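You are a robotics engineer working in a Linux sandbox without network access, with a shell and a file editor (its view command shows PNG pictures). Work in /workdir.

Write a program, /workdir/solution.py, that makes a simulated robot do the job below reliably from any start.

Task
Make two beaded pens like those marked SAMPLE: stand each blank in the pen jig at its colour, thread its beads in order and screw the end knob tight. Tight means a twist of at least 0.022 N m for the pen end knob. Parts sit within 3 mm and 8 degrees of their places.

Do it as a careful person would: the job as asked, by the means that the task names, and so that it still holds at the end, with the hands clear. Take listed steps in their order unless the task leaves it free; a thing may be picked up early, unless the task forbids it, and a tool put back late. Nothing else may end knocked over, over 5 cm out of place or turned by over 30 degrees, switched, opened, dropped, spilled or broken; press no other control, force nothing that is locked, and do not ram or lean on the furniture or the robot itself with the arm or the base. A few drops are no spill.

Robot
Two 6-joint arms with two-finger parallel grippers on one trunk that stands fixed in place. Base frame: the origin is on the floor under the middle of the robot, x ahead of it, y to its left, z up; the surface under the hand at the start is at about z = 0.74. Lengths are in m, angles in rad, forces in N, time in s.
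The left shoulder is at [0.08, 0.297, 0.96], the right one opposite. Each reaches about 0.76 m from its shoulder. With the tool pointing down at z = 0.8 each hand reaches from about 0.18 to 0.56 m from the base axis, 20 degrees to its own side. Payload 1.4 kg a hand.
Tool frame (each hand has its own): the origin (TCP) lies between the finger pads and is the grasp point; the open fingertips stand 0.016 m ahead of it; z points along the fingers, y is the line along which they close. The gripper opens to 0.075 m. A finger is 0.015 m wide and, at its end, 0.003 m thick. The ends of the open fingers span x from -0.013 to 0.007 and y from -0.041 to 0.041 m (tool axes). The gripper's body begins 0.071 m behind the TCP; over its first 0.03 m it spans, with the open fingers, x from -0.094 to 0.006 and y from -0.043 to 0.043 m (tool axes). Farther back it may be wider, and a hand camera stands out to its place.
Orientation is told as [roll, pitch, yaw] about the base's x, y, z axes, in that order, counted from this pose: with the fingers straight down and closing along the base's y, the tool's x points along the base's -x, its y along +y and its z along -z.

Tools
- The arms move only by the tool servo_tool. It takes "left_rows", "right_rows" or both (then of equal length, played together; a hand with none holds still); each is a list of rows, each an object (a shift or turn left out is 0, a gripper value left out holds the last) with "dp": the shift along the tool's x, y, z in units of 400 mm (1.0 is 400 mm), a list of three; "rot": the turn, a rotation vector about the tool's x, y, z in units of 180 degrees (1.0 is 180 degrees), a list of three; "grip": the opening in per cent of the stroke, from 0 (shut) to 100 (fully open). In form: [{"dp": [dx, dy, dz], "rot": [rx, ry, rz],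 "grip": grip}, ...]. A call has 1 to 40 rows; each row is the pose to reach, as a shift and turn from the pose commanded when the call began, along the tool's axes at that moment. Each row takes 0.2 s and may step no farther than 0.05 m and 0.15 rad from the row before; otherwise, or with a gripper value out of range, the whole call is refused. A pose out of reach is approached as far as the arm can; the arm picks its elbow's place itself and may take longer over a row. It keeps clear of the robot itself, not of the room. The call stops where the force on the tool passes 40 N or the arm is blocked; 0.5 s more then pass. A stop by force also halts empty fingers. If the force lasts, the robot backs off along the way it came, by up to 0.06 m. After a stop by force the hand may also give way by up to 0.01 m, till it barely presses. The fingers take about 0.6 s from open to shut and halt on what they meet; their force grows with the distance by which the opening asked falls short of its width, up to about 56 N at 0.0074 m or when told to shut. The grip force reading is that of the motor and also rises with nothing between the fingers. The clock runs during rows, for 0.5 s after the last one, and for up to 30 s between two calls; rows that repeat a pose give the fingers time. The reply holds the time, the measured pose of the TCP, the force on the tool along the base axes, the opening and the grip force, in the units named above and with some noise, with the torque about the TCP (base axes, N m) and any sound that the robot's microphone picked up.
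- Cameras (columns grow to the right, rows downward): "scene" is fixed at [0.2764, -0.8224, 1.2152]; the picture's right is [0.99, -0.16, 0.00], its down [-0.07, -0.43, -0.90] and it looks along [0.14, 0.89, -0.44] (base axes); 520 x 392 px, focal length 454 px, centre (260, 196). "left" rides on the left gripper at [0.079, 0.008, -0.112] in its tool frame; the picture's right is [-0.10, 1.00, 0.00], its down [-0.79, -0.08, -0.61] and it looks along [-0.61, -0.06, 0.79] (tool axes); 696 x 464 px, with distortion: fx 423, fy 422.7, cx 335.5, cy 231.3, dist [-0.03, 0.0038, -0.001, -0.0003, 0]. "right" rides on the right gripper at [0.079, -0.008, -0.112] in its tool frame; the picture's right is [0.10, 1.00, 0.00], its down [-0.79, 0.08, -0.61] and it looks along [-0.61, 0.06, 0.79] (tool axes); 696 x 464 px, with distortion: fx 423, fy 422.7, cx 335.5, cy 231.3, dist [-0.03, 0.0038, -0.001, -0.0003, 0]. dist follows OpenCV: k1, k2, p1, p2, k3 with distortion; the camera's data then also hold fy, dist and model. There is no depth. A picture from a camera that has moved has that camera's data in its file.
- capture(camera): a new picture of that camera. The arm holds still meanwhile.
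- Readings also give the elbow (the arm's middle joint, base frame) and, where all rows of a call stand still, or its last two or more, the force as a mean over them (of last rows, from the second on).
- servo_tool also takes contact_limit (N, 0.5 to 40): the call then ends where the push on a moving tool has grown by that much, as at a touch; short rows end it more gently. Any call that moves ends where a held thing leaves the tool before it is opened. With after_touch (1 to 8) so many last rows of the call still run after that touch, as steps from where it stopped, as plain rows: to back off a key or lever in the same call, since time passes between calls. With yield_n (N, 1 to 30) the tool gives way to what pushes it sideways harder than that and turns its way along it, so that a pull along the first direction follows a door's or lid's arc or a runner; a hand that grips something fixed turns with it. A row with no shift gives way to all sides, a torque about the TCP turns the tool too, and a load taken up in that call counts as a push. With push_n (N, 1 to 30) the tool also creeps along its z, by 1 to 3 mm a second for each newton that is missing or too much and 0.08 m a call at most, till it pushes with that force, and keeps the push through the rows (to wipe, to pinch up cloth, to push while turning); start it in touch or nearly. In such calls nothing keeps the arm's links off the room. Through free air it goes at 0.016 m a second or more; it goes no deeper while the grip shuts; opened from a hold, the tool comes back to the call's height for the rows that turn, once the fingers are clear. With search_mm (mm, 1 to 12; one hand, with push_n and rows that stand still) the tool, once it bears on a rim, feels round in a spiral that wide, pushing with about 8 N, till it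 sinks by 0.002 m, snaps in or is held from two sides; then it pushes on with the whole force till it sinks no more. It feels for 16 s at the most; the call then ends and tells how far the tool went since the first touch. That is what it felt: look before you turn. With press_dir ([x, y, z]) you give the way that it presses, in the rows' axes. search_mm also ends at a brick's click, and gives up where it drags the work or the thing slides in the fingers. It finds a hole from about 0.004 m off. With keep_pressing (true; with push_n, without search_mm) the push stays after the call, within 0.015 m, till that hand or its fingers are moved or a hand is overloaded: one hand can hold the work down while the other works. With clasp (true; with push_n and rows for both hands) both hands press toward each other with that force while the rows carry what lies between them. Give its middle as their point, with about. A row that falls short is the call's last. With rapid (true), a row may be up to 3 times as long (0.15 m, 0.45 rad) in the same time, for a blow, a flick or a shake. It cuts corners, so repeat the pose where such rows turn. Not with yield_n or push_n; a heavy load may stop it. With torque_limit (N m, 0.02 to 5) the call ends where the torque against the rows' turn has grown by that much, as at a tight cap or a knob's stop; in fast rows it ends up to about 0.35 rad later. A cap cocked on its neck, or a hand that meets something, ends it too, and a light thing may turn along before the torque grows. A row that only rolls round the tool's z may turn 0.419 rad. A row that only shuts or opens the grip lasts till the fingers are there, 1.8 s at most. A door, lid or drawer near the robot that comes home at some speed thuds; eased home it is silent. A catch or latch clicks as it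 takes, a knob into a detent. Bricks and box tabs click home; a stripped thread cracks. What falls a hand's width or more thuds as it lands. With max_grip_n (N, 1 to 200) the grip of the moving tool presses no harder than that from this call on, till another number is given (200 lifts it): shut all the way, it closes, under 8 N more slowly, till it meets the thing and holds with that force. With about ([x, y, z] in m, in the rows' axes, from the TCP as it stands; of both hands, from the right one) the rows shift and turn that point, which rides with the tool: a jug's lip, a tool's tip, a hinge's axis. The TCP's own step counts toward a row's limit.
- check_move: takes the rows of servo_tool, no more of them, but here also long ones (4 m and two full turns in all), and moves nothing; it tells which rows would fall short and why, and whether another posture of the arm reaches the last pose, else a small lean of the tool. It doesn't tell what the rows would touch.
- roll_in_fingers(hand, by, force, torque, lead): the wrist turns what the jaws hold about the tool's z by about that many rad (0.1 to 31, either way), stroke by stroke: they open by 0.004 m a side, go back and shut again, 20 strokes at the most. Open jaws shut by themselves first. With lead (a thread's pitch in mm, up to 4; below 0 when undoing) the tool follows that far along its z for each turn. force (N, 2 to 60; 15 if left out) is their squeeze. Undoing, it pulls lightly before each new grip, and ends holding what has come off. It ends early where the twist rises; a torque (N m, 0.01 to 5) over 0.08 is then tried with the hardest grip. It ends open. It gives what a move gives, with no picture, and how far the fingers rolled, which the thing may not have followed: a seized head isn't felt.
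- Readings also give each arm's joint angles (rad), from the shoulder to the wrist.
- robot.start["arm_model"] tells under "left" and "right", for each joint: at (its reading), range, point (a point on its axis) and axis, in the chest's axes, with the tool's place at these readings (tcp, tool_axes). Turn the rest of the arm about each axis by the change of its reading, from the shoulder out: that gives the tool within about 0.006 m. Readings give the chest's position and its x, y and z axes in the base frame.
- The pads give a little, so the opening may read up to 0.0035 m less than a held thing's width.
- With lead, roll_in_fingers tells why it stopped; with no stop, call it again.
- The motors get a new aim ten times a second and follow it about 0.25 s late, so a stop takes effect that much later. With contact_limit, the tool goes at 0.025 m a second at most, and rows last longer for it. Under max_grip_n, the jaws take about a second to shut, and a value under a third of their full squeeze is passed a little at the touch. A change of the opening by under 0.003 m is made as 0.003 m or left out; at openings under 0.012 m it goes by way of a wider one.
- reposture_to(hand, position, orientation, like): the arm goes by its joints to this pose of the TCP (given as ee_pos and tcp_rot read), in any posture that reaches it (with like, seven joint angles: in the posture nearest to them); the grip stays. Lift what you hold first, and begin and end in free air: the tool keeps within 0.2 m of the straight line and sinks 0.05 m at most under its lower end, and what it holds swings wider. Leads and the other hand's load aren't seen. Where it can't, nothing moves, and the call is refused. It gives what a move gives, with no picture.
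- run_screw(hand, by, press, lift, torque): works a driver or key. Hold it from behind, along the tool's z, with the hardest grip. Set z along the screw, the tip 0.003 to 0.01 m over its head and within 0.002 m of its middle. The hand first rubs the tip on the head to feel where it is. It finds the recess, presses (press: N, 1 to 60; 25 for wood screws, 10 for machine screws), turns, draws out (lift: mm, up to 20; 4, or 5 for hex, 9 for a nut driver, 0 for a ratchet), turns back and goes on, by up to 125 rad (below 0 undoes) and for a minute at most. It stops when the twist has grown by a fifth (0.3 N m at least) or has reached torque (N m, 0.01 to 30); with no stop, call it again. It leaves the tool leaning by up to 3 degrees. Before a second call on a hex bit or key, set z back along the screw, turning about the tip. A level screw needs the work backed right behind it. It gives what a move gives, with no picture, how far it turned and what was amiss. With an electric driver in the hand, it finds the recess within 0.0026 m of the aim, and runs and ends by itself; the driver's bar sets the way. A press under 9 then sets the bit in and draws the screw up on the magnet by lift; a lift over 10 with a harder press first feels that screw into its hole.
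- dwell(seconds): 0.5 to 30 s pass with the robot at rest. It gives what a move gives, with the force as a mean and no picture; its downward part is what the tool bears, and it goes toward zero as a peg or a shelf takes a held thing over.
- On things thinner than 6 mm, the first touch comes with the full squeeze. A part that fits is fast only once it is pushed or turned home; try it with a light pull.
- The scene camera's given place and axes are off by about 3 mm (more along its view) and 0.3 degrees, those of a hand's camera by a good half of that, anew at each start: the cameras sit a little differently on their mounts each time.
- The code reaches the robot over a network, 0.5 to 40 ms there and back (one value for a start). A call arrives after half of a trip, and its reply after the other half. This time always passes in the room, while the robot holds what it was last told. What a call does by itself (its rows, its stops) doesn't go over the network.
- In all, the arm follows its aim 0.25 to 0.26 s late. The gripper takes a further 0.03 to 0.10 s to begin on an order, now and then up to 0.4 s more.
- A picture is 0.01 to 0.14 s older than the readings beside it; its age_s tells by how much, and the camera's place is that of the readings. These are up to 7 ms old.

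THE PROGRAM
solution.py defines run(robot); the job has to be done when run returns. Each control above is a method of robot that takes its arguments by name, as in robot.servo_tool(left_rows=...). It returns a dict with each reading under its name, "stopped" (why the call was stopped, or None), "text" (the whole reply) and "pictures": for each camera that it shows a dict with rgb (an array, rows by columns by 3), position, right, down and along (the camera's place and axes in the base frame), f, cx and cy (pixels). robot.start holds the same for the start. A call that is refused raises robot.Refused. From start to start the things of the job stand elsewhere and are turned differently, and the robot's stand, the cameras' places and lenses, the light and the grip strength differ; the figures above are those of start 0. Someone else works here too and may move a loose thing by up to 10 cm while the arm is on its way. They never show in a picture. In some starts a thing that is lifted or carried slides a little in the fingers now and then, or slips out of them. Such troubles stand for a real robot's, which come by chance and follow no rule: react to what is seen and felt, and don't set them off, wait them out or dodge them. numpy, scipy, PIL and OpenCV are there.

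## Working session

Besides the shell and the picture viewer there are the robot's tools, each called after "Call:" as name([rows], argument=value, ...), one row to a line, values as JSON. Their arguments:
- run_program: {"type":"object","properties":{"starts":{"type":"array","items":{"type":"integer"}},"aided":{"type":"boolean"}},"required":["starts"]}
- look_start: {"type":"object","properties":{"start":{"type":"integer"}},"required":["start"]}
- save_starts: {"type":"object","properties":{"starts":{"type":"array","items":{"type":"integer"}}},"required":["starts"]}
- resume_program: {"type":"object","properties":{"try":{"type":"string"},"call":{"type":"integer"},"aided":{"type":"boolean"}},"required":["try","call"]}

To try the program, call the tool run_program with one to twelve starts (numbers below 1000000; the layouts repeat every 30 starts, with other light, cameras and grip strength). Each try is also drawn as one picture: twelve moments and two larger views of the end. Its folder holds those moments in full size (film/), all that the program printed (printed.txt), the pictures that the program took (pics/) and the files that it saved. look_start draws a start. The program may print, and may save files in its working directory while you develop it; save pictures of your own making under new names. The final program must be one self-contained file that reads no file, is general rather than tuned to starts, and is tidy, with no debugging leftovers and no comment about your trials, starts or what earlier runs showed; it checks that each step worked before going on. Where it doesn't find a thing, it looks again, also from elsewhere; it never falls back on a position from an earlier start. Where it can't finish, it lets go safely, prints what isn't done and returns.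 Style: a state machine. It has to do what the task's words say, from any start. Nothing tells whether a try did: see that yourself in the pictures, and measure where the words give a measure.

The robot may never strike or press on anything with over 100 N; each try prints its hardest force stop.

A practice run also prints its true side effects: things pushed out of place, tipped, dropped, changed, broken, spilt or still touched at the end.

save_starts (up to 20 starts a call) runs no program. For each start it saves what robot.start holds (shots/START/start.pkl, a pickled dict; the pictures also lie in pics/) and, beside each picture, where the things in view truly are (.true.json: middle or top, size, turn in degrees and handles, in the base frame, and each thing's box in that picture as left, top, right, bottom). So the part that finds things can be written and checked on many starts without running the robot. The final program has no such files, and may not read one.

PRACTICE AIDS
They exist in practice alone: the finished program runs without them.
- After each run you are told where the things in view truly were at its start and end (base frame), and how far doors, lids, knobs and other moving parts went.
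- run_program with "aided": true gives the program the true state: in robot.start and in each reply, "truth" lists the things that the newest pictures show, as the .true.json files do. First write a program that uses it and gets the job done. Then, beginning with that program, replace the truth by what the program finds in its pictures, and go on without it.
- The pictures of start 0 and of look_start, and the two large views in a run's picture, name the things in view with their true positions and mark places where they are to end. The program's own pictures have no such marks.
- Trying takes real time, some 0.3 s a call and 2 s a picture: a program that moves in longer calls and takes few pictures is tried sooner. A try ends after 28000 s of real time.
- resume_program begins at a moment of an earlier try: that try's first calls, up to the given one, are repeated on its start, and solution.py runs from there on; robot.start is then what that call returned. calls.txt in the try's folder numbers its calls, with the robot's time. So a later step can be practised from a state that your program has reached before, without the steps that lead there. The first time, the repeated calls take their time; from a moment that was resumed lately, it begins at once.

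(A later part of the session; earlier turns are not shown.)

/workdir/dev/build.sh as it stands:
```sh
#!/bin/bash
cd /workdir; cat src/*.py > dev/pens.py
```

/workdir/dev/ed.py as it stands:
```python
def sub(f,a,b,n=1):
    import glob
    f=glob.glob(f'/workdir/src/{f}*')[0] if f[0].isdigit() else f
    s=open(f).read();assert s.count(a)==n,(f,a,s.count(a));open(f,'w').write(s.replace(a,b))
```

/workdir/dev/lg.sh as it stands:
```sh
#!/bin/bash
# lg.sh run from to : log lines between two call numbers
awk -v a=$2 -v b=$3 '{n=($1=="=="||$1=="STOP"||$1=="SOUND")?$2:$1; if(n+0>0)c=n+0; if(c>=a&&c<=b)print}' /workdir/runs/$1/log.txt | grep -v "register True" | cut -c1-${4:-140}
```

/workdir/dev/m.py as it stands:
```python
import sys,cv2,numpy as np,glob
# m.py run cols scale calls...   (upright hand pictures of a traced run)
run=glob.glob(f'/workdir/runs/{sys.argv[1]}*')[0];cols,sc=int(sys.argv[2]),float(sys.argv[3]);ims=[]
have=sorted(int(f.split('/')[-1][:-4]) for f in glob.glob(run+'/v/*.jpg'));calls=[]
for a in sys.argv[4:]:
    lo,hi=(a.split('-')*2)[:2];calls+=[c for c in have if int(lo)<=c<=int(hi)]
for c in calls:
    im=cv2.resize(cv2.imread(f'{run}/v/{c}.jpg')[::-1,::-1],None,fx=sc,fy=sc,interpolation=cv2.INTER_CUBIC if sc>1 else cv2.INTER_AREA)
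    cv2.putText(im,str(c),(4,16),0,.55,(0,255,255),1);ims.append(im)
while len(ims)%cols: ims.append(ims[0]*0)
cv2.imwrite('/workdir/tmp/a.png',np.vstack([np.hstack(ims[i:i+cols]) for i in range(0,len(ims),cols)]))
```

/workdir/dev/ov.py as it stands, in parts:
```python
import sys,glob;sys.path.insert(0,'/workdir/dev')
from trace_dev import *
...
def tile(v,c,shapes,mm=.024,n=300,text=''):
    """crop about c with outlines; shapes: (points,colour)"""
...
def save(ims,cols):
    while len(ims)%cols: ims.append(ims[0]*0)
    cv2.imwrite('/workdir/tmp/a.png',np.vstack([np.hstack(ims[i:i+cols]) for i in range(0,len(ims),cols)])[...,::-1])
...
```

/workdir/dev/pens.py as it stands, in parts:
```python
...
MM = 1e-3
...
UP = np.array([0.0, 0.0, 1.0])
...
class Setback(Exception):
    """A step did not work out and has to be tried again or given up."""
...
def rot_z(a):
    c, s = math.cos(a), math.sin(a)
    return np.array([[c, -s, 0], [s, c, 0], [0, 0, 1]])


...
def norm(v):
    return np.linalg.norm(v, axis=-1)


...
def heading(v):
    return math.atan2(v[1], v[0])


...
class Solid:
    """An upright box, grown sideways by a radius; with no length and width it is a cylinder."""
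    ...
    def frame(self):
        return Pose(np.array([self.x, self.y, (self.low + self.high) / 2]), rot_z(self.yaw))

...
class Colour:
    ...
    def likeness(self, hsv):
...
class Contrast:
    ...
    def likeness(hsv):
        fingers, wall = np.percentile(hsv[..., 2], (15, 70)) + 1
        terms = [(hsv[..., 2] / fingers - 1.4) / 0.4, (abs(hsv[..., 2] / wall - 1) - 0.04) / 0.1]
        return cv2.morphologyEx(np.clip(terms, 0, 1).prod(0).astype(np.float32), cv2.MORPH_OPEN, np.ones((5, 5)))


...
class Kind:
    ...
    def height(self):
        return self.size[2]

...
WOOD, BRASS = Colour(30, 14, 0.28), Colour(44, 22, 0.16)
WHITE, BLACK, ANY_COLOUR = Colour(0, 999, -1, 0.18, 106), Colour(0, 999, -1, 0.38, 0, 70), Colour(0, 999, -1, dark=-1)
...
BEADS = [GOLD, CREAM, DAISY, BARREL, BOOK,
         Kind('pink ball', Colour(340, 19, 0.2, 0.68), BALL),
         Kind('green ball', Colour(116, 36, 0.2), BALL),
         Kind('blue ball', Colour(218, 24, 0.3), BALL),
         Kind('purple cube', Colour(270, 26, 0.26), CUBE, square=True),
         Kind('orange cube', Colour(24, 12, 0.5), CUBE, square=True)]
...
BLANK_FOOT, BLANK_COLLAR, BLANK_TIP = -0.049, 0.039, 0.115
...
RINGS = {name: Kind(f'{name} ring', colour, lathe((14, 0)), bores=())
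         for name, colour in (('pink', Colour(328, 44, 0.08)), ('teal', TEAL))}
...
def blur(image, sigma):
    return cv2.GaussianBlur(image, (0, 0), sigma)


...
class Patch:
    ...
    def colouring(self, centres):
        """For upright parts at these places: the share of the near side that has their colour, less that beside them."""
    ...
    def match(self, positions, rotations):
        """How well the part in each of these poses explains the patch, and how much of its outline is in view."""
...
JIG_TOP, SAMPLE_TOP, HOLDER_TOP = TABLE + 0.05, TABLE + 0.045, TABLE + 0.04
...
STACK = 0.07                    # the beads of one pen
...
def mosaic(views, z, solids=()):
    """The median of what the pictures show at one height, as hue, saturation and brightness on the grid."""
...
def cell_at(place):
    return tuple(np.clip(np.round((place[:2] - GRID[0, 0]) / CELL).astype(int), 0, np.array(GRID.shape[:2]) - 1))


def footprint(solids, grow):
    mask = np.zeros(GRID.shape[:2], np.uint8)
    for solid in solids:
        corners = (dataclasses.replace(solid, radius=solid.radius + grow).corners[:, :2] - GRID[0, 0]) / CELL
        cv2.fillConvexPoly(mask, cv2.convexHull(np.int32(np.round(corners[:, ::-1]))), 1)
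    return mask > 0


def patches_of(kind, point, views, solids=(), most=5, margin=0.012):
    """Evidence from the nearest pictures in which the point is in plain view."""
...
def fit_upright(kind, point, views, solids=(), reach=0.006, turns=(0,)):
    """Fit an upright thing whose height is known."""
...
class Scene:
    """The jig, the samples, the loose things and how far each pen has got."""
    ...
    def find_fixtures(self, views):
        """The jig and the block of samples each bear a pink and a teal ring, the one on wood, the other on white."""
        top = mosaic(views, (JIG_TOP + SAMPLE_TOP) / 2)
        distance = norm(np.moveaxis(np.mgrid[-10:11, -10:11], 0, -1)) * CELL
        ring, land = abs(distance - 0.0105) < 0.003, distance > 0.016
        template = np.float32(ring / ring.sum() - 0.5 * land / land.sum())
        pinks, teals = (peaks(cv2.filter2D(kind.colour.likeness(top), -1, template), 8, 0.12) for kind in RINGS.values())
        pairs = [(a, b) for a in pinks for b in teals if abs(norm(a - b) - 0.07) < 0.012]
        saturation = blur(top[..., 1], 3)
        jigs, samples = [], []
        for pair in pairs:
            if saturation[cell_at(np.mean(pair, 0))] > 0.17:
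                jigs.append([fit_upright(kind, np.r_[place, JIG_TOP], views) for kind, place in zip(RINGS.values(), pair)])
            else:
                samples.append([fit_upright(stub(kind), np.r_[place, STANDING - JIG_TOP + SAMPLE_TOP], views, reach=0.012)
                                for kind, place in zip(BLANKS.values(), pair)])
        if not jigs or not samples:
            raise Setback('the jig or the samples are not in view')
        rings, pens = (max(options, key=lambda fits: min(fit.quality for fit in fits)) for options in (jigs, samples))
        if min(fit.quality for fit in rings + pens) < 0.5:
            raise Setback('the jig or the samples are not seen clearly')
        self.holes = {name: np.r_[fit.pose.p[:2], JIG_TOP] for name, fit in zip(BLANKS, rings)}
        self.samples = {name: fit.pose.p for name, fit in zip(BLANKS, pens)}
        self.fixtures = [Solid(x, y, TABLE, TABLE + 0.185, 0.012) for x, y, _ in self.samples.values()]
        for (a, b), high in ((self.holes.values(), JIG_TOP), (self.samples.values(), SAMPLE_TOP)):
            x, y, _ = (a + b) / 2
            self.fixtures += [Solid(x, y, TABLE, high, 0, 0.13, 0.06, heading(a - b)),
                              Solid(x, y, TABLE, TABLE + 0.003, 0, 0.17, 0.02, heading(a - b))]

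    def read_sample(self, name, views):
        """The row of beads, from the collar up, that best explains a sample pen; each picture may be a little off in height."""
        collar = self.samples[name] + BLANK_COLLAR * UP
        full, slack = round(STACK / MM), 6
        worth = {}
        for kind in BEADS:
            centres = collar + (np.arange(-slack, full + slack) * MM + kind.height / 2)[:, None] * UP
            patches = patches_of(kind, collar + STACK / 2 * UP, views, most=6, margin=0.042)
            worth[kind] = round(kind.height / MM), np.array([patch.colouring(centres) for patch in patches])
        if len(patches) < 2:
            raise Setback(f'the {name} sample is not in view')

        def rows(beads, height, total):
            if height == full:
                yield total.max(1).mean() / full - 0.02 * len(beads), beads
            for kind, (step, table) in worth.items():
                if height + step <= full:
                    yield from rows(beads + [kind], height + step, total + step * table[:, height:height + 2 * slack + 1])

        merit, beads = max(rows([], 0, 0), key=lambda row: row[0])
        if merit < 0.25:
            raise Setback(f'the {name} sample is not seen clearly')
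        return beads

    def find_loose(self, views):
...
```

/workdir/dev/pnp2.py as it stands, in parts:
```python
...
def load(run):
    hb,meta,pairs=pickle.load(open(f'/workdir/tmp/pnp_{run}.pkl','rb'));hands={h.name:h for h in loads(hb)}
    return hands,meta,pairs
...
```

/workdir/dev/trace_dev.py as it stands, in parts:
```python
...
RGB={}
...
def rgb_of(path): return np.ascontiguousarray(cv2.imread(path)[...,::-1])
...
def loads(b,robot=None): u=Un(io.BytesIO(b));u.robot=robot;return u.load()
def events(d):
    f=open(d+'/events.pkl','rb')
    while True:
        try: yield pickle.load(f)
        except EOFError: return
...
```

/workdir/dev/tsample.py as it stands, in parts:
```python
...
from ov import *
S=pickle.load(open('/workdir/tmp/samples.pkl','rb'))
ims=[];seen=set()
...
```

View /workdir/tmp/a.png

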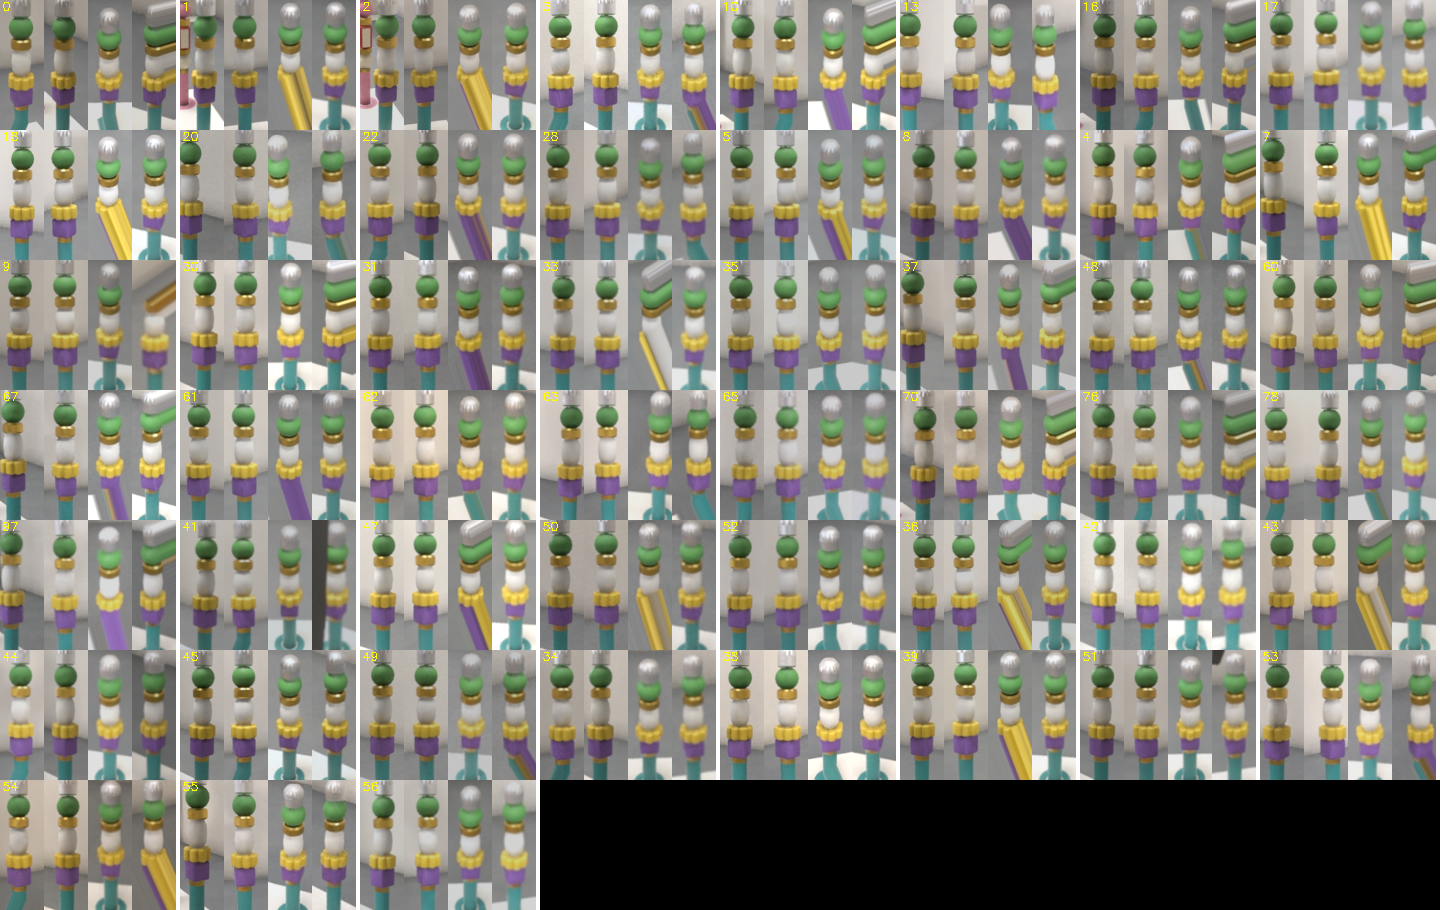

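```bash
cd /workdir; cat > dev/tsample2.py <<'E'
import sys;sys.path.insert(0,'/workdir/dev')
from ov import *
S=pickle.load(open('/workdir/tmp/samples.pkl','rb'))[int(sys.argv[1])::2]
out=[];seen=set()
for run,c,n,b in S:
    (s,n,vs),k=loads(b);t0=time.time()
    if (run[4:],n,c) in seen: continue
    seen.add((run[4:],n,c))
    collar=s.samples[n]+BLANK_COLLAR*UP;full,slack=70,9;T={}
    for kind in BEADS:
        k2=dataclasses.replace(kind,bores=())
        ps=patches_of(k2,collar+STACK/2*UP,vs,most=4,margin=0.046)
        tabs=[]
        for p in ps:
            H=np.arange(-slack,full+slack)*MM+kind.height/2;U=np.arange(-10,11,2)*MM
            cs=(collar+H[None,:,None]*UP+U[:,None,None]*p.frame.R[:,0]).reshape(-1,3)
            col=p.colouring(cs)
            ms=[p.match(cs,np.tile(rot_z(t),(len(cs),1,1))) for t in (np.arange(0,180 if kind is BOOK else 90,22.5)*DEG if kind.square else [0])]
            tabs.append(np.array([col,np.max([m[0] for m in ms],0),ms[0][1]]).reshape(3,len(U),len(H)))
        T[kind.name]=np.array(tabs,np.float16)
    out.append((run,c,n,T,[(norm(p.frame.p-collar),p.frame.R[2,2]) for p in ps]))
    rgb_of.cache_clear();RGB.clear()
print(time.time()-t0)
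pickle.dump(out,open(f'/workdir/tmp/stabs{sys.argv[1]}.pkl','wb'))
E
(python dev/tsample2.py 0 & python dev/tsample2.py 1; wait)
cat > dev/tsample3.py <<'E'
import pickle,numpy as np,sys
D=pickle.load(open('/workdir/tmp/stabs0.pkl','rb'))+pickle.load(open('/workdir/tmp/stabs1.pkl','rb'))
Hs={'gold spacer':8,'cream ball':16,'yellow daisy':10,'white barrel':21,'red book':22,'pink ball':16,'green ball':16,'blue ball':16,'purple cube':15,'orange cube':15}
true={'pink':['cream ball','gold spacer','red book','gold spacer','pink ball'],'teal':['purple cube','yellow daisy','white barrel','gold spacer','green ball']}
def ev(wc,wm,most,pen,show=4):
    res=[]
    for run,c,n,T,info in D:
        if len(info)<2: continue
        W={k:(wc*T[k][:most,0]+wm*T[k][:most,1]).astype(np.float32) for k in T}
        def rows(b,h,t):
            if h==70: yield t.max((1,2)).mean()/70-pen*len(b),b
            for k,st in Hs.items():
                if h+st<=70 and 70-h-st in OK: yield from rows(b+[k],h+st,t+st*W[k][:,:,h:h+19])
        R=sorted(rows([],0,0),key=lambda r:-r[0]);good=[m for m,b in R if b==true[n]][0];bad=[r for r in R if r[1]!=true[n]][0]
        res.append((good-bad[0],good,run,c,n,' '.join(x.split()[0] for x in bad[1])))
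    res.sort();print('wc',wc,'wm',wm,'most',most,'pen',pen,'n',len(res),'median margin %.3f'%res[len(res)//2][0],'min merit %.2f'%min(r[1] for r in res),'med %.2f'%np.median([r[1] for r in res]))
    for r in res[:show]: print('    %.3f %.2f'%r[:2],*r[2:])
OK={0}
for _ in range(9): OK|={a+b for a in OK for b in Hs.values() if a+b<=70}
for a in eval(sys.argv[1]): ev(*a)
E
timeout 500 python dev/tsample3.py "[(1,0,4,.02),(0,1,4,.02),(.5,1,4,.02),(.5,1,2,.02)]"
```

```text
2.596879005432129
2.4013307094573975
wc 1 wm 0 most 4 pen 0.02 n 104 median margin 0.096 min merit -0.02 med 0.64
    -0.285 0.01 049_start39 51 pink red cream cream cream
    -0.225 -0.02 049_start55 51 pink red cream cream cream
    -0.006 0.54 025_start2 52 teal yellow yellow yellow cream gold green
    0.032 0.50 028_start9 142 teal purple gold yellow white green
wc 0 wm 1 most 4 pen 0.02 n 104 median margin 0.114 min merit 0.05 med 0.82
    -0.099 0.07 049_start39 51 pink cream red cream cream
    -0.072 0.05 049_start55 51 pink yellow cream red red
    0.054 0.79 049_start54 51 pink pink gold red gold pink
    0.073 0.69 025_start2 52 teal orange yellow white gold green
wc 0.5 wm 1 most 4 pen 0.02 n 104 median margin 0.199 min merit 0.08 med 1.17
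    -0.221 0.11 049_start39 51 pink cream red cream cream
    -0.139 0.08 049_start55 51 pink cream red cream cream
    0.096 1.12 049_start54 51 pink pink gold red gold pink
    0.135 0.99 025_start2 52 teal orange yellow white gold green
wc 0.5 wm 1 most 2 pen 0.02 n 104 median margin 0.188 min merit 0.10 med 1.15
    -0.234 0.16 049_start39 51 pink cream red cream cream
    -0.201 0.10 049_start55 51 pink cream red cream cream
    0.047 0.99 035_start33 52 teal purple gold gold orange gold green
    0.051 0.94 038_start60 57 teal purple gold gold orange gold green
```

```bash
cd /workdir; cat > tmp/t.py <<'E'
import sys;sys.path.insert(0,'/workdir/dev')
from ov import *
S=pickle.load(open('/workdir/tmp/samples.pkl','rb'))
for run,c,n,b in S:
    if run in('049_start39','049_start55','028_start9'):
        (s,n,vs),k=loads(b);print(run,c,n,s.samples[n]*1e3,s.holes[n]*1e3,[(t['name'],np.array(t['centre'])*1e3) for v in vs[:1] for t in v.truth if 'ample' in t['name'].lower() or 'SAMPLE' in t['name']])
E
python tmp/t.py; rm -f tmp/a.png; python dev/m.py 049_start39 2 .7 44-52
```

```text
028_start9 138 pink [ 649.6 -274.9  790.3] [ 498.3 -104.4  790. ] []
028_start9 142 teal [ 649.8 -345.1  789.7] [ 497.7 -175.5  790. ] []
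049_start39 51 pink [ 716.8 -108.8  788.4] [ 498.  -104.4  790. ] []
049_start39 104 pink [ 649.6 -273.7  790.3] [ 498.3 -104.4  790. ] []
049_start39 110 teal [ 649.  -344.   788.6] [ 498.7 -173.7  790. ] []
049_start55 51 pink [643.3 123.9 789.6] [498.1  94.3 790. ] []
049_start55 104 pink [646.2 -75.5 789.6] [496.6  94.5 790. ] []
049_start55 110 teal [ 647.9 -145.   789.4] [496.3  24.1 790. ] []
```

View /workdir/tmp/a.png

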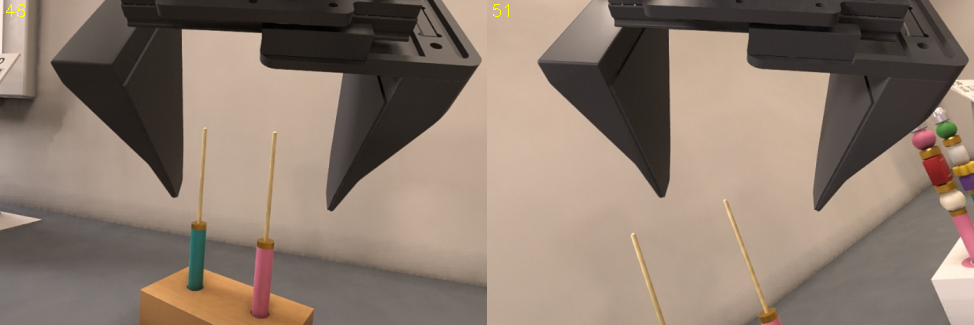

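```bash
cd /workdir; cat > dev/collect4.py <<'E'
import sys;sys.path.insert(0,'/workdir/dev')
from ov import *
out=[];seen=set()
for d in sorted(glob.glob('/workdir/runs/0*'))[::-1]:
    if not os.path.exists(d+'/events.pkl') or d.split('_')[-1] in seen: continue
    for c,st,name,b,r in events(d):
        if c>50: break
        if name=='find_loose' and c>30: out.append((d.split('/')[-1],c,b));seen.add(d.split('_')[-1]);break
pickle.dump(out,open('/workdir/tmp/firsts.pkl','wb'));print(len(out))
ims=[]
for run,c,b in out:
    if run[4:] in ('start39','start55'):
        (s,vs),k=loads(b);top=mosaic(vs,(JIG_TOP+SAMPLE_TOP)/2)
        im=np.uint8(np.clip(cv2.cvtColor(np.float32(top),cv2.COLOR_HSV2RGB),0,255))[::-1,::-1]
        ims.append(cv2.resize(im[:200],None,fx=2.2,fy=2.2))
save(ims,1)
E
rm -f tmp/a.png; python dev/collect4.py
```

```text
50
```

View /workdir/tmp/a.png

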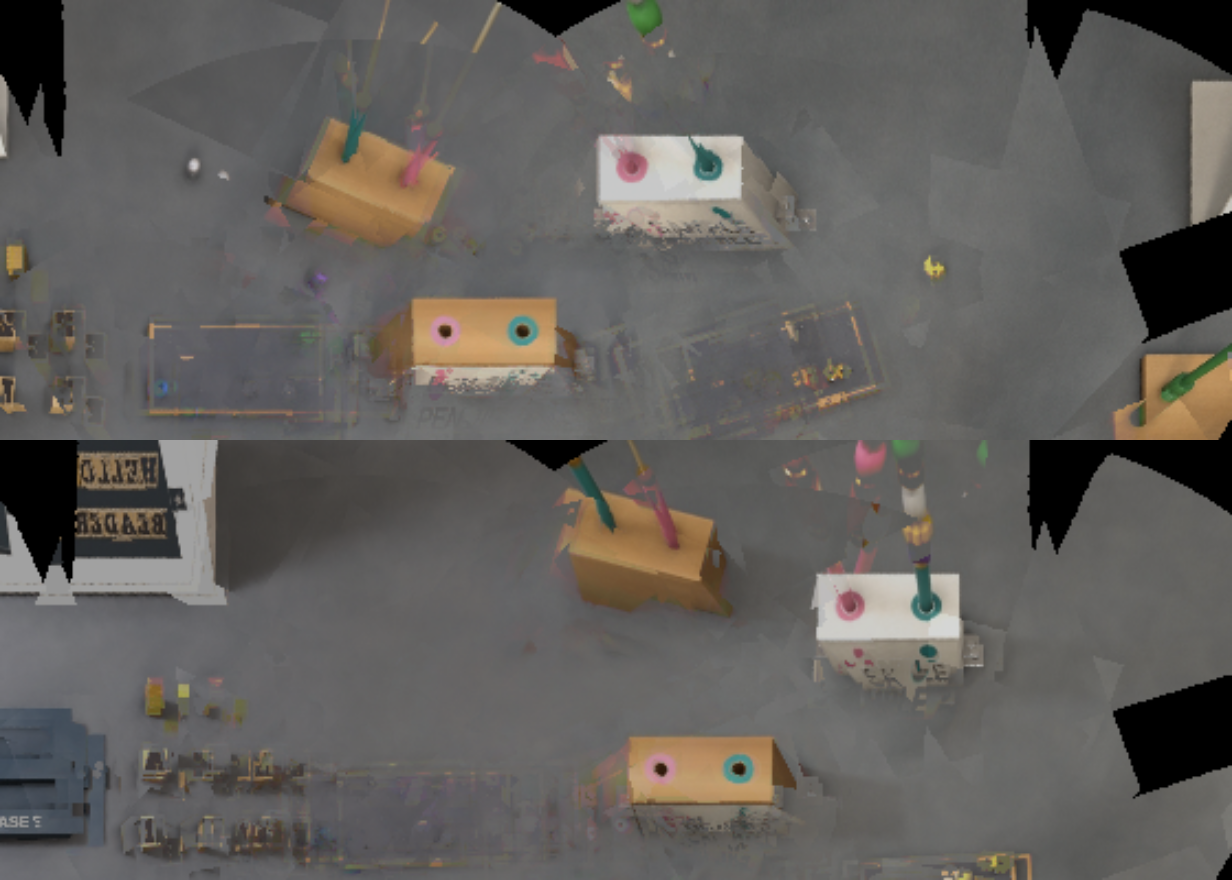

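```bash
cd /workdir; cp -r src src_bak_049; cat > tmp/e.py <<'E'
import sys;sys.path.insert(0,'/workdir/dev')
from ed import sub
sub('60','''        saturation = blur(top[..., 1], 3)
        jigs, samples = [], []
        for pair in pairs:
            if saturation[cell_at(np.mean(pair, 0))] > 0.17:
                jigs.append([fit_upright(kind, np.r_[place, JIG_TOP], views) for kind, place in zip(RINGS.values(), pair)])
            else:
''','''        jigs, samples = [], []
        for pair in pairs:
            face = top[footprint([Solid(*np.mean(pair, 0), 0, 0, 0, 0.12, 0.05, heading(pair[0] - pair[1]))], 0)]
            if WOOD.likeness(face).mean() > 0.35:
                jigs.append([fit_upright(kind, np.r_[place, JIG_TOP], views) for kind, place in zip(RINGS.values(), pair)])
            elif WHITE.likeness(face).mean() > 0.35:
''')
sub('60','''        """The row of beads, from the collar up, that best explains a sample pen; each picture may be a little off in height."""
        collar = self.samples[name] + BLANK_COLLAR * UP
        full, slack = round(STACK / MM), 6
        worth = {}
        for kind in BEADS:
            centres = collar + (np.arange(-slack, full + slack) * MM + kind.height / 2)[:, None] * UP
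            patches = patches_of(kind, collar + STACK / 2 * UP, views, most=6, margin=0.042)
            worth[kind] = round(kind.height / MM), np.array([patch.colouring(centres) for patch in patches])
        if len(patches) < 2:
            raise Setback(f'the {name} sample is not in view')

        def rows(beads, height, total):
            if height == full:
                yield total.max(1).mean() / full - 0.02 * len(beads), beads
            for kind, (step, table) in worth.items():
                if height + step <= full:
                    yield from rows(beads + [kind], height + step, total + step * table[:, height:height + 2 * slack + 1])

        merit, beads = max(rows([], 0, 0), key=lambda row: row[0])
        if merit < 0.25:
            raise Setback(f'the {name} sample is not seen clearly')
        return beads
''','''        """The row of beads, from the collar up, that best explains a sample pen; each picture may be a little off."""
        collar = self.samples[name] + BLANK_COLLAR * UP
        full, slack = round(STACK / MM), 9

        def evidence(patch):
            """For the patch's kind of bead at each shift aside and each height of its lower end."""
            kind = patch.kind
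            aside, rise = np.mgrid[-10:11:2, -slack:full + slack][..., None] * MM
            centres = (collar + aside * patch.frame.R[:, 0] + (rise + kind.height / 2) * UP).reshape(-1, 3)
            outlines = [patch.match(centres, np.tile(rot_z(turn), (len(centres), 1, 1)))[0]
                        for turn in np.arange(8 if kind.square else 1) * math.pi / 8]
            return (np.max(outlines, 0) + 0.5 * patch.colouring(centres)).reshape(rise.shape[:2])

        worth = {}
        for kind in BEADS:
            patches = patches_of(dataclasses.replace(kind, bores=()), collar + STACK / 2 * UP, views, most=4, margin=0.046)
            if len(patches) < 2:
                raise Setback(f'the {name} sample is not in view')
            worth[kind] = round(kind.height / MM), np.array([evidence(patch) for patch in patches])

        def rows(beads, height, total):
            if height == full:
                yield total.max((1, 2)).mean() / full - 0.02 * len(beads), beads
            for kind, (step, table) in worth.items():
                if height + step <= full:
                    yield from rows(beads + [kind], height + step, total + step * table[..., height:height + 2 * slack + 1])

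        (rival, _), (merit, beads) = sorted(rows([], 0, 0), key=lambda row: row[0])[-2:]
        if merit < 0.6 or merit < rival + 0.04:
            raise Setback(f'the {name} sample is not seen clearly')
        return beads
''')
E
python tmp/e.py; sh dev/build.sh; cat > dev/tfirst.py <<'E'
import sys;sys.path.insert(0,'/workdir/dev')
from ov import *
S=pickle.load(open('/workdir/tmp/firsts.pkl','rb'))[int(sys.argv[1])::2]
for run,c,b in S:
    (s,vs),k=loads(b);old=dict(s.samples);s=Scene()
    try: s.find_fixtures(vs)
    except Setback as e: print(run,e);continue
    top=mosaic(vs,(JIG_TOP+SAMPLE_TOP)/2);v=[]
    for col,(a,b) in((WOOD,s.holes.values()),(WHITE,s.samples.values())):
        v.append(col.likeness(top[footprint([Solid(*((a+b)/2)[:2],0,0,0,.12,.05,heading(a-b))],0)]).mean())
    print(run[4:],'%.2f %.2f'%tuple(v),'MOVED'*int(norm(old['pink']-s.samples['pink'])>.005),'gap%.0f'%(norm(s.samples['pink']-s.samples['teal'])*1e3),end='; ',flush=True)
    rgb_of.cache_clear();RGB.clear()
E
(python dev/tfirst.py 0 >tmp/o0 & python dev/tfirst.py 1 > tmp/o1; wait); cat tmp/o0 tmp/o1
cat > tmp/t.py <<'E'
import sys;sys.path.insert(0,'/workdir/dev')
from ov import *
S=pickle.load(open('/workdir/tmp/samples.pkl','rb'))
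for run,c,n,b in S:
    if run in('049_start54',):
        (s,n,vs),k=loads(b);t=time.time();print([k.name for k in s.read_sample(n,vs)],time.time()-t)
E
python tmp/t.py
```

```text
start56 0.71 0.77  gap70; start54 0.73 0.52  gap69; start51 0.80 0.77  gap70; start38 0.81 0.75  gap71; 043_start49 the jig or the samples are not in view
start44 0.81 0.78  gap70; start42 0.82 0.78  gap70; start52 0.75 0.76  gap70; start47 0.83 0.79  gap69; start97 0.82 0.78  gap70; start76 0.81 0.78  gap69; start65 0.70 0.77  gap69; start62 0.82 0.77  gap71; start67 0.83 0.76  gap70; start48 0.82 0.79  gap71; start35 0.68 0.77  gap71; start31 0.77 0.79  gap71; start7 0.82 0.79  gap70; start3 0.81 0.77  gap70; start22 0.81 0.80  gap70; start18 0.82 0.80  gap70; start8 0.81 0.79  gap70; start2 0.81 0.79  gap70; start16 0.82 0.79  gap70; start1 0.81 0.79  gap71; start55 0.82 0.79 MOVED gap70; start53 0.81 0.68  gap68; start39 0.79 0.79 MOVED gap69; start34 0.81 0.74  gap72; start45 0.80 0.78  gap70; start43 0.80 0.77  gap69; start36 0.50 0.79  gap68; start50 0.81 0.78  gap69; start41 0.73 0.78  gap70; start78 0.72 0.72  gap70; start70 0.81 0.78  gap70; start63 0.82 0.78  gap64; start61 0.81 0.81  gap71; start60 0.81 0.77  gap70; start37 0.61 0.79  gap70; start33 0.81 0.77  gap69; start30 0.82 0.77  gap71; start4 0.80 0.78  gap70; start28 0.51 0.79  gap69; start20 0.59 0.76  gap72; start10 0.81 0.78  gap70; start5 0.62 0.79  gap71; start17 0.65 0.79  gap69; start13 0.79 0.78  gap72; start0 0.81 0.76  gap70; ['cream ball', 'gold spacer', 'red book', 'gold spacer', 'pink ball'] 2.882460594177246
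['purple cube', 'yellow daisy', 'white barrel', 'gold spacer', 'green ball'] 2.972599744796753
```

```bash
cd /workdir; sh dev/lg.sh 049_start55 570 700 150; grep -n "^6[6-8][0-9] r" runs/049_start55/moves.txt | cut -c1-200 | tail -12
```

```text
   571 follow_held n2 q0.92 seen0.52 loc[ 0.6 -0.2  8.9] tilt0.3 e[ 0.5 -0.3  0.6] T1
   571 find_tip q1.32 d[-0.4  0.3  0. ] at[497.   25.4 909.1] foot[0.2 0.6 3.2]
   574 follow_held n2 q1.04 seen0.52 loc[0.6 0.1 8.6] tilt0.1 e[ 0.3 -0.3 -0.1] T1
   574 find_tip q1.46 d[-0.4  0.4  0. ] at[496.6  25.8 909.1] foot[ 1.6  0.  -5.6]
   579 shows_part teal 2 True
== 579 inspect ('teal', 3) t693 real844
   587 locate cream ball None
   587 locate white barrel None
   587 locate end knob None
   587 locate gold spacer q2.02 at[613.6  54.3 740.7] tilt0 e[-1.4 -3.7 -3.3] T0
   587 locate yellow daisy q0.89 at[607.7  59.  744.1] tilt0 e[ 109.7   33.  -109.9] T0
== 587 pick ('teal', 3) t705 real853
   grasp right 50/50 g14 z3>37/50
   593 follow_loose d[-2.7  5.5  5.6] e[-4.1  1.9  2.3] T0
   594 settle n1 miss[ 1.  -0.6  6.5]
   595 follow_loose d[-3.7  2.6  7.7] e[-5.1 -1.1  4.5] T0
   598 settle n3 miss[0.4 0.3 2.5]
   599 follow_loose d[-0.5 -1.2  0.7] e[-5.7 -2.3  5.2] T0
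   601 grip 0.6 F0.6 z754.3
pick: the fingers did not close on the gold spacer as expected
== 602 recover ('teal', 3) t725 real866
   614 shows_part teal 2 True
== 614 survey ('teal', 3) t747 real880
   659 find_loose None
== 659 inspect ('pink', 3) t784 real931
   667 locate cream ball None
   667 locate white barrel None
   667 locate end knob None
   667 locate gold spacer q2.04 at[609.2  51.8 741.2] tilt0 e[-1.8 -2.2 -2.8] T0
   667 locate yellow daisy q0.96 at[607.2  55.1 742.1] tilt0 e[ 109.2   29.1 -111.9] T0
== 667 pick ('pink', 3) t813 real945
   grasp right 60/50 g14 z4>28/50
   673 follow_loose d[-3.4  4.4  6. ] e[-5.1  2.1  3.2] T0
   674 settle n1 miss[ 1.  -1.4  6.2]
   675 follow_loose d[-4.5  0.9  8.6] e[-6.2 -1.4  5.8] T0
   679 settle n4 miss[-0.   0.2  1.9]
   680 follow_loose d[-0.8 -1.   0.7] e[-7.  -2.3  6.5] T0
   682 grip 14.4 F13.3 z755.9
   684 follow_held n1 q0.85 seen0.75 loc[ 9.4 -0.5  9.8] tilt1.8 e[-7.1 -4.2  6.4] T2
== 684 thread ('pink', 3) t841 real967
   STOP 686 stopped in row 30 (right hand): the held thing left the tool; the commanded pose is now the measured one
   SOUND 686 heard: thud, thud
thread: the right hand was stopped: stopped in row 30 (right hand): the held thing left the tool; the commanded pose is now the measured one
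== 686 recover ('pink', 3) t848 real972
   SOUND 687 heard: thud
   699 shows_part pink 2 True
== 699 survey ('pink', 3) t867 real985
363:661 r 10 t804.0 grip [ 296.5 -332.8 1001.8] lag [ 1.9 -0.4  1. ] dq [-0.03, 0.1, -0.23, -0.25, 0.32, 0.56] gap75.0 F [0.6, -0.8, 0.9] 
367:671 r 23 t828.9 grip [609.6  49.5 800.7] lag [ 0.2 -2.3  5.2] dq [-0.12, -1.03, 0.95, 0.04, -0.13, 0.2] gap30.0 F [-4.1, -1.7, -0.8] 
368:674 r 4 t830.4 grip [606.8  54.7 779.6] lag [ 0.8 -1.5  6. ] dq [-0.12, -0.79, 0.36, 0.29, -0.35, -0.02] gap30.0 F [1.9, -0.8, 0.8] 
369:676 r 4 t831.9 grip [604.4  53.6 759.5] lag [-0.5  0.9  5.4] dq [-0.04, -0.79, 0.5, 0.13, -0.22, 0.1] gap30.0 F [-9.3, -4.6, 2.0] 
370:677 r 4 t833.2 grip [605.5  53.  756.2] lag [0.5 0.6 6.3] dq [-0.01, -0.95, 0.7, -0.14, -0.07, 0.09] gap30.0 F [-8.9, -5.6, 1.8] 
371:678 r 4 t834.7 grip [607.   53.7 757.2] lag [2.6 1.4 9. ] dq [0.05, -0.7, -0.26, 0.24, 0.06, 0.16] gap30.0 F [11.8, 4.7, -0.9] 
372:679 r 4 t836.0 grip [604.8  52.8 755.9] lag [1.3 1.2 9.2] dq [0.04, -1.24, 0.76, -0.18, 0.05, 0.2] gap30.0 F [-3.9, -2.3, 0.9] 
373:681 r 1 t837.0 grip [604.9  53.1 755.8] lag [ 1.3  1.4 10.9] dq [0.03, -1.46, 0.86, -0.09, -0.02, 0.15] gap30.0 F [-4.6, -1.7, 1.0] 
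374:682 r 1 t838.7 grip [607.1  55.5 755.9] lag [ 3.5  3.8 10.9] dq [0.01, -0.98, 0.41, -1.0, -0.38, 0.25] gap14.4 F [0.9, 0.6, 1.1] {'max_grip_n': 18.0}
375:683 r 7 t840.7 grip [603.1  52.6 791.9] lag [-0.6  0.8 -3.2] dq [0.04, 0.92, -1.32, 0.77, -0.12, 0.24] gap14.4 F [7.3, 3.9, -1.5] 
376:686 r 30 t848.1 grip [501.   97.2 952.7] lag [ 0.8 -0.9  0. ] dq [0.0, 0.0, 0.0, 0.0, 0.0, 0.0] gap0.0 F [-0.3, -0.4, -0.7] 
377:687 r 1 t849.0 grip [500.9  97.3 952.6] lag [ 0.7 -0.9 -0.2] dq [0.01, 0.01, 0.01, -0.01, 0.0, 0.01] gap33.9 F [-0.7, 0.2, -0.5] 
```

```bash
cd /workdir; rm -f tmp/a.png; python dev/m.py 049_start55 3 .66 595 599 675 680 684 667; cat src/75_look.py
```

```text
# ---------------------------------------------------------------- close looks

def across(view, point):
    """The two directions in which a picture shows a point move, as columns."""
    return swing(UP, point - view.camera.p) @ SIDEWAYS


def far_finger(view, tool):
    return 1 if tool.local(view.camera.p)[1] < 0 else -1


def register(view, hand, outline):
    """Shift a watching camera till the model of a hand's fingertips covers them. False if they do not show."""
    tool, gap = view.tools[hand.name]
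    hidden = view.cover(2, but=[(hand.name, -1), (hand.name, 1)])
    patches = [Patch(view, tool, Kind('fingertip', BLACK, finger_corners(gap, sign, 0, 2), bores=(), cut=(-1,)),
                     hidden | view.mask([outline] * (sign == far_finger(view, tool)), 4), 0.014) for sign in (-1, 1)]
    fit = track(patches, tool, 0.01, trust=0.06, free=across(view, tool.p))
    view.shift(tool.p - fit.pose.p)
    return fit.score > 0.25


def near_cover(book, eye):
    """The cover of a book that is turned to an eye; the pale pages beside it may not show."""
    return dataclasses.replace(book, points=book.points[book.points[:, 1] * eye[1] > 0], bores=())


def follow_held(part, hand, views, threaded):
    """Fit a part that a hand holds; its pose is given, and corrected, in the tool's axes.

    The hand's own picture comes first and fixes the line on which the part lies. A watching camera tells
    its place on that line, and is shifted by what is left over, so that it measures from the part itself."""
    tool, own = hand.pose, views[0]
    kind = dataclasses.replace(part.kind, bores=()) if threaded else part.kind
    pose = tool @ part.pose
    front = dataclasses.replace(kind, colour=ANY_COLOUR) if part.kind in PALE else kind
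    side = dataclasses.replace(kind, colour=Contrast, ribbed=False) if kind.colour is WHITE else kind

    def refit(patches, pose, reach, trust, stretch=np.eye(3)):
        """Fit what one picture shows: a shift across its sight line and, of a blank, the lean about that line."""
        axes = patches[0].frame.R
        spin = heading(axes[:, 2] @ pose.R) * kind.blank
        return track(patches, Pose(pose.p, pose.R @ rot_z(spin)), reach, (0.05 * kind.blank, 0, 0), trust, stretch @ axes @ SIDEWAYS)

    patches = [Patch(own, pose, front, own.cover(1), 0.011)]
    fit = refit(patches, pose, 0.005, 0.15)
    pose = fit.pose
    for view in views[1:]:
        hidden = view.cover(1, but=[(hand.name, far_finger(view, tool))])
        flat, ray = across(view, pose.p), unit(pose.p - own.camera.p)
        slant = flat @ flat.T @ ray
        stretch = np.eye(3) + (0.4 + 1.6 * kind.blank) * np.outer(slant, slant)
        shapes = [side] + [near_cover(side, pose.local(view.camera.p))] * (part.kind is BOOK)
        seen = refit([Patch(view, pose, shape, hidden, 0.013 + 0.01 * kind.blank) for shape in shapes], pose, 0.006, 0.08, stretch).pose
        pose = pose.turned(swing(pose.R[:, 2], seen.R[:, 2]), tool.apply(GRIP))
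        offset = flat @ flat.T @ (seen.p - pose.p)
        slide = offset @ slant / (slant @ slant + 0.1)
        slide *= (0.6 + 0.4 * (abs(slide) > 0.004)) * (norm(offset - slide * slant) < 0.0012 + 0.4 * kind.blank * norm(offset))
        pose = pose.shifted(slide * ray)
        view.shift(slide * slant - offset)
        patches += [Patch(view, pose, shape, hidden, 0.011) for shape in shapes]
        pose = track(patches, pose, 0.001, trust=0.5).pose
    part.pose = tool.inverse() @ pose
    return fit


def squared_up(kind, pose):
    """A part's pose in tool axes once the pads have shut on it and turned it flat against them."""
    if kind.points is BALL:
        return pose.shifted([0, -pose.p[1], 0])
    closing = pose.R[1]
    kept = np.eye(3)[abs(closing).argmax()] if kind.square or abs(closing[2]) > 0.7 else np.array([1, 1, 0])
    grip = pose.local(GRIP)[2] * UP * kind.blank
    pose = pose.turned(swing(pose.R @ (closing * kept), [0, 1, 0]), pose.apply(grip))
    return pose.shifted([0, -pose.apply(grip)[1], 0])


def share_in_view(outline, finger, sight):
    """How much of a held part shows beside the finger in front of it, seen along a sight line."""
    part, cover = (cv2.convexHull(np.float32(points @ swing(UP, sight)[:, :2] / MM)) for points in (outline, finger))
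    return 1 - cv2.intersectConvexConvex(part, cover)[0] / cv2.contourArea(part)


def follow_loose(part, views, solids, height):
    """Fit a resting part again from the pictures of the hand that comes for it, if they show it.

    The nearest has the last word; along its sight line, the height at which the part should rest counts for half."""
    standing = part.kind.blank and part.upright
    kind = stub(part.kind) if standing else part.kind
    if kind is KNOB:        # it mirrors the dark fingers
        kind = dataclasses.replace(kind, colour=ANY_COLOUR)
    patches = patches_of(kind, part.pose.p, views, solids, margin=0.022)
    if not patches:
        return part.pose
    tilt = 0 if part.upright else 0.08
    fit = track(patches, part.pose, 0.008, (tilt, tilt, 0.08 * kind.square), 0.12)
    near, far = (track(patches[:1], fit.pose, reach, trust=0.0009 / reach, free=patches[0].frame.R @ SIDEWAYS) for reach in (0.006, 0.018))
    near = far if far.quality > max(near.quality + 0.4, 1.0) else near
    if max(fit.quality, near.quality) < kind.least:
        raise Setback(f'the {kind.name} is no longer where it was')
    ray = patches[0].frame.R[:, 2]
    return near.pose.shifted(0.5 * ray * (height - near.pose.p[2]) * ray[2] / max(ray[2] ** 2, 0.3) * (not kind.blank))


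def lowered(kind, drop):
    """A kind of part about an origin that lies so far above its middle."""
    return dataclasses.replace(kind, points=kind.points - drop * UP, bores=())


def rod_marks(beads, free):
    """What shows of a pen near the rod's tip, as kinds with their origin at that tip."""
    marks = [Kind('rod', BRASS, lathe((1.5, -length / MM), (1.5, 0)), bores=(), cut=(-1,)) for length in (min(free, 0.03), 0.005)]
    return marks + [lowered(kind, free + kind.height / 2) for kind in beads[-1:] if free < 0.012]


def find_tip(marks, tip, views, in_front, reach, rise):
    """The rod's tip, within reach beside and rise above or below a point, and how well the last view shows the rod there."""
    beyond = Kind('rod', BRASS, lathe((1.5, 1.5), (1.5, 6)), bores=(), cut=(-1, 1))
    patches = [[Patch(view, Pose(tip, NO_TURN), kind, view.cover(1) | view.mask([in_front], 2), reach + 0.006)
                for kind in [beyond] + marks] for view in views]

    def doubt(positions, rotations):
        goes_on = np.mean([np.maximum(own[0].match(positions, rotations)[0], 0) for own in patches], 0)
        return 0.4 * goes_on + 0.0006 / reach * np.log1p((norm(positions - tip) / (3 * MM)) ** 2 / 2)

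    guesses = [pose for high in np.arange(-rise, rise + MM, 2 * MM) for pose in scatter(tip + high * UP, reach, MM)]
    pose = fit_pose([patch for own in patches for patch in own[1:]], guesses, np.diag([MM, MM, min(rise, MM)]), doubt=doubt).pose
    score, seen = np.mean([patch.match(pose.p[None], pose.R[None]) for patch in patches[-1][1:]], 0)
    return pose.p, score[0] / max(seen[0], 0.35)


def find_marks(marks, point, views, in_front=(), free=np.eye(3), reach=0.007):
    """Fit upright shapes that share one origin near a point; in_front are the corners of what may hide them."""
    prior = Pose(point, NO_TURN)
    patches = []
    for view in views:
        hidden = view.cover(1) | view.mask(in_front, 2)
        patches += [Patch(view, prior, kind, hidden, max(reach, 0.007) + 0.004) for kind in marks]
    return track(patches, prior, reach, trust=0.0006 / reach, free=free)
```

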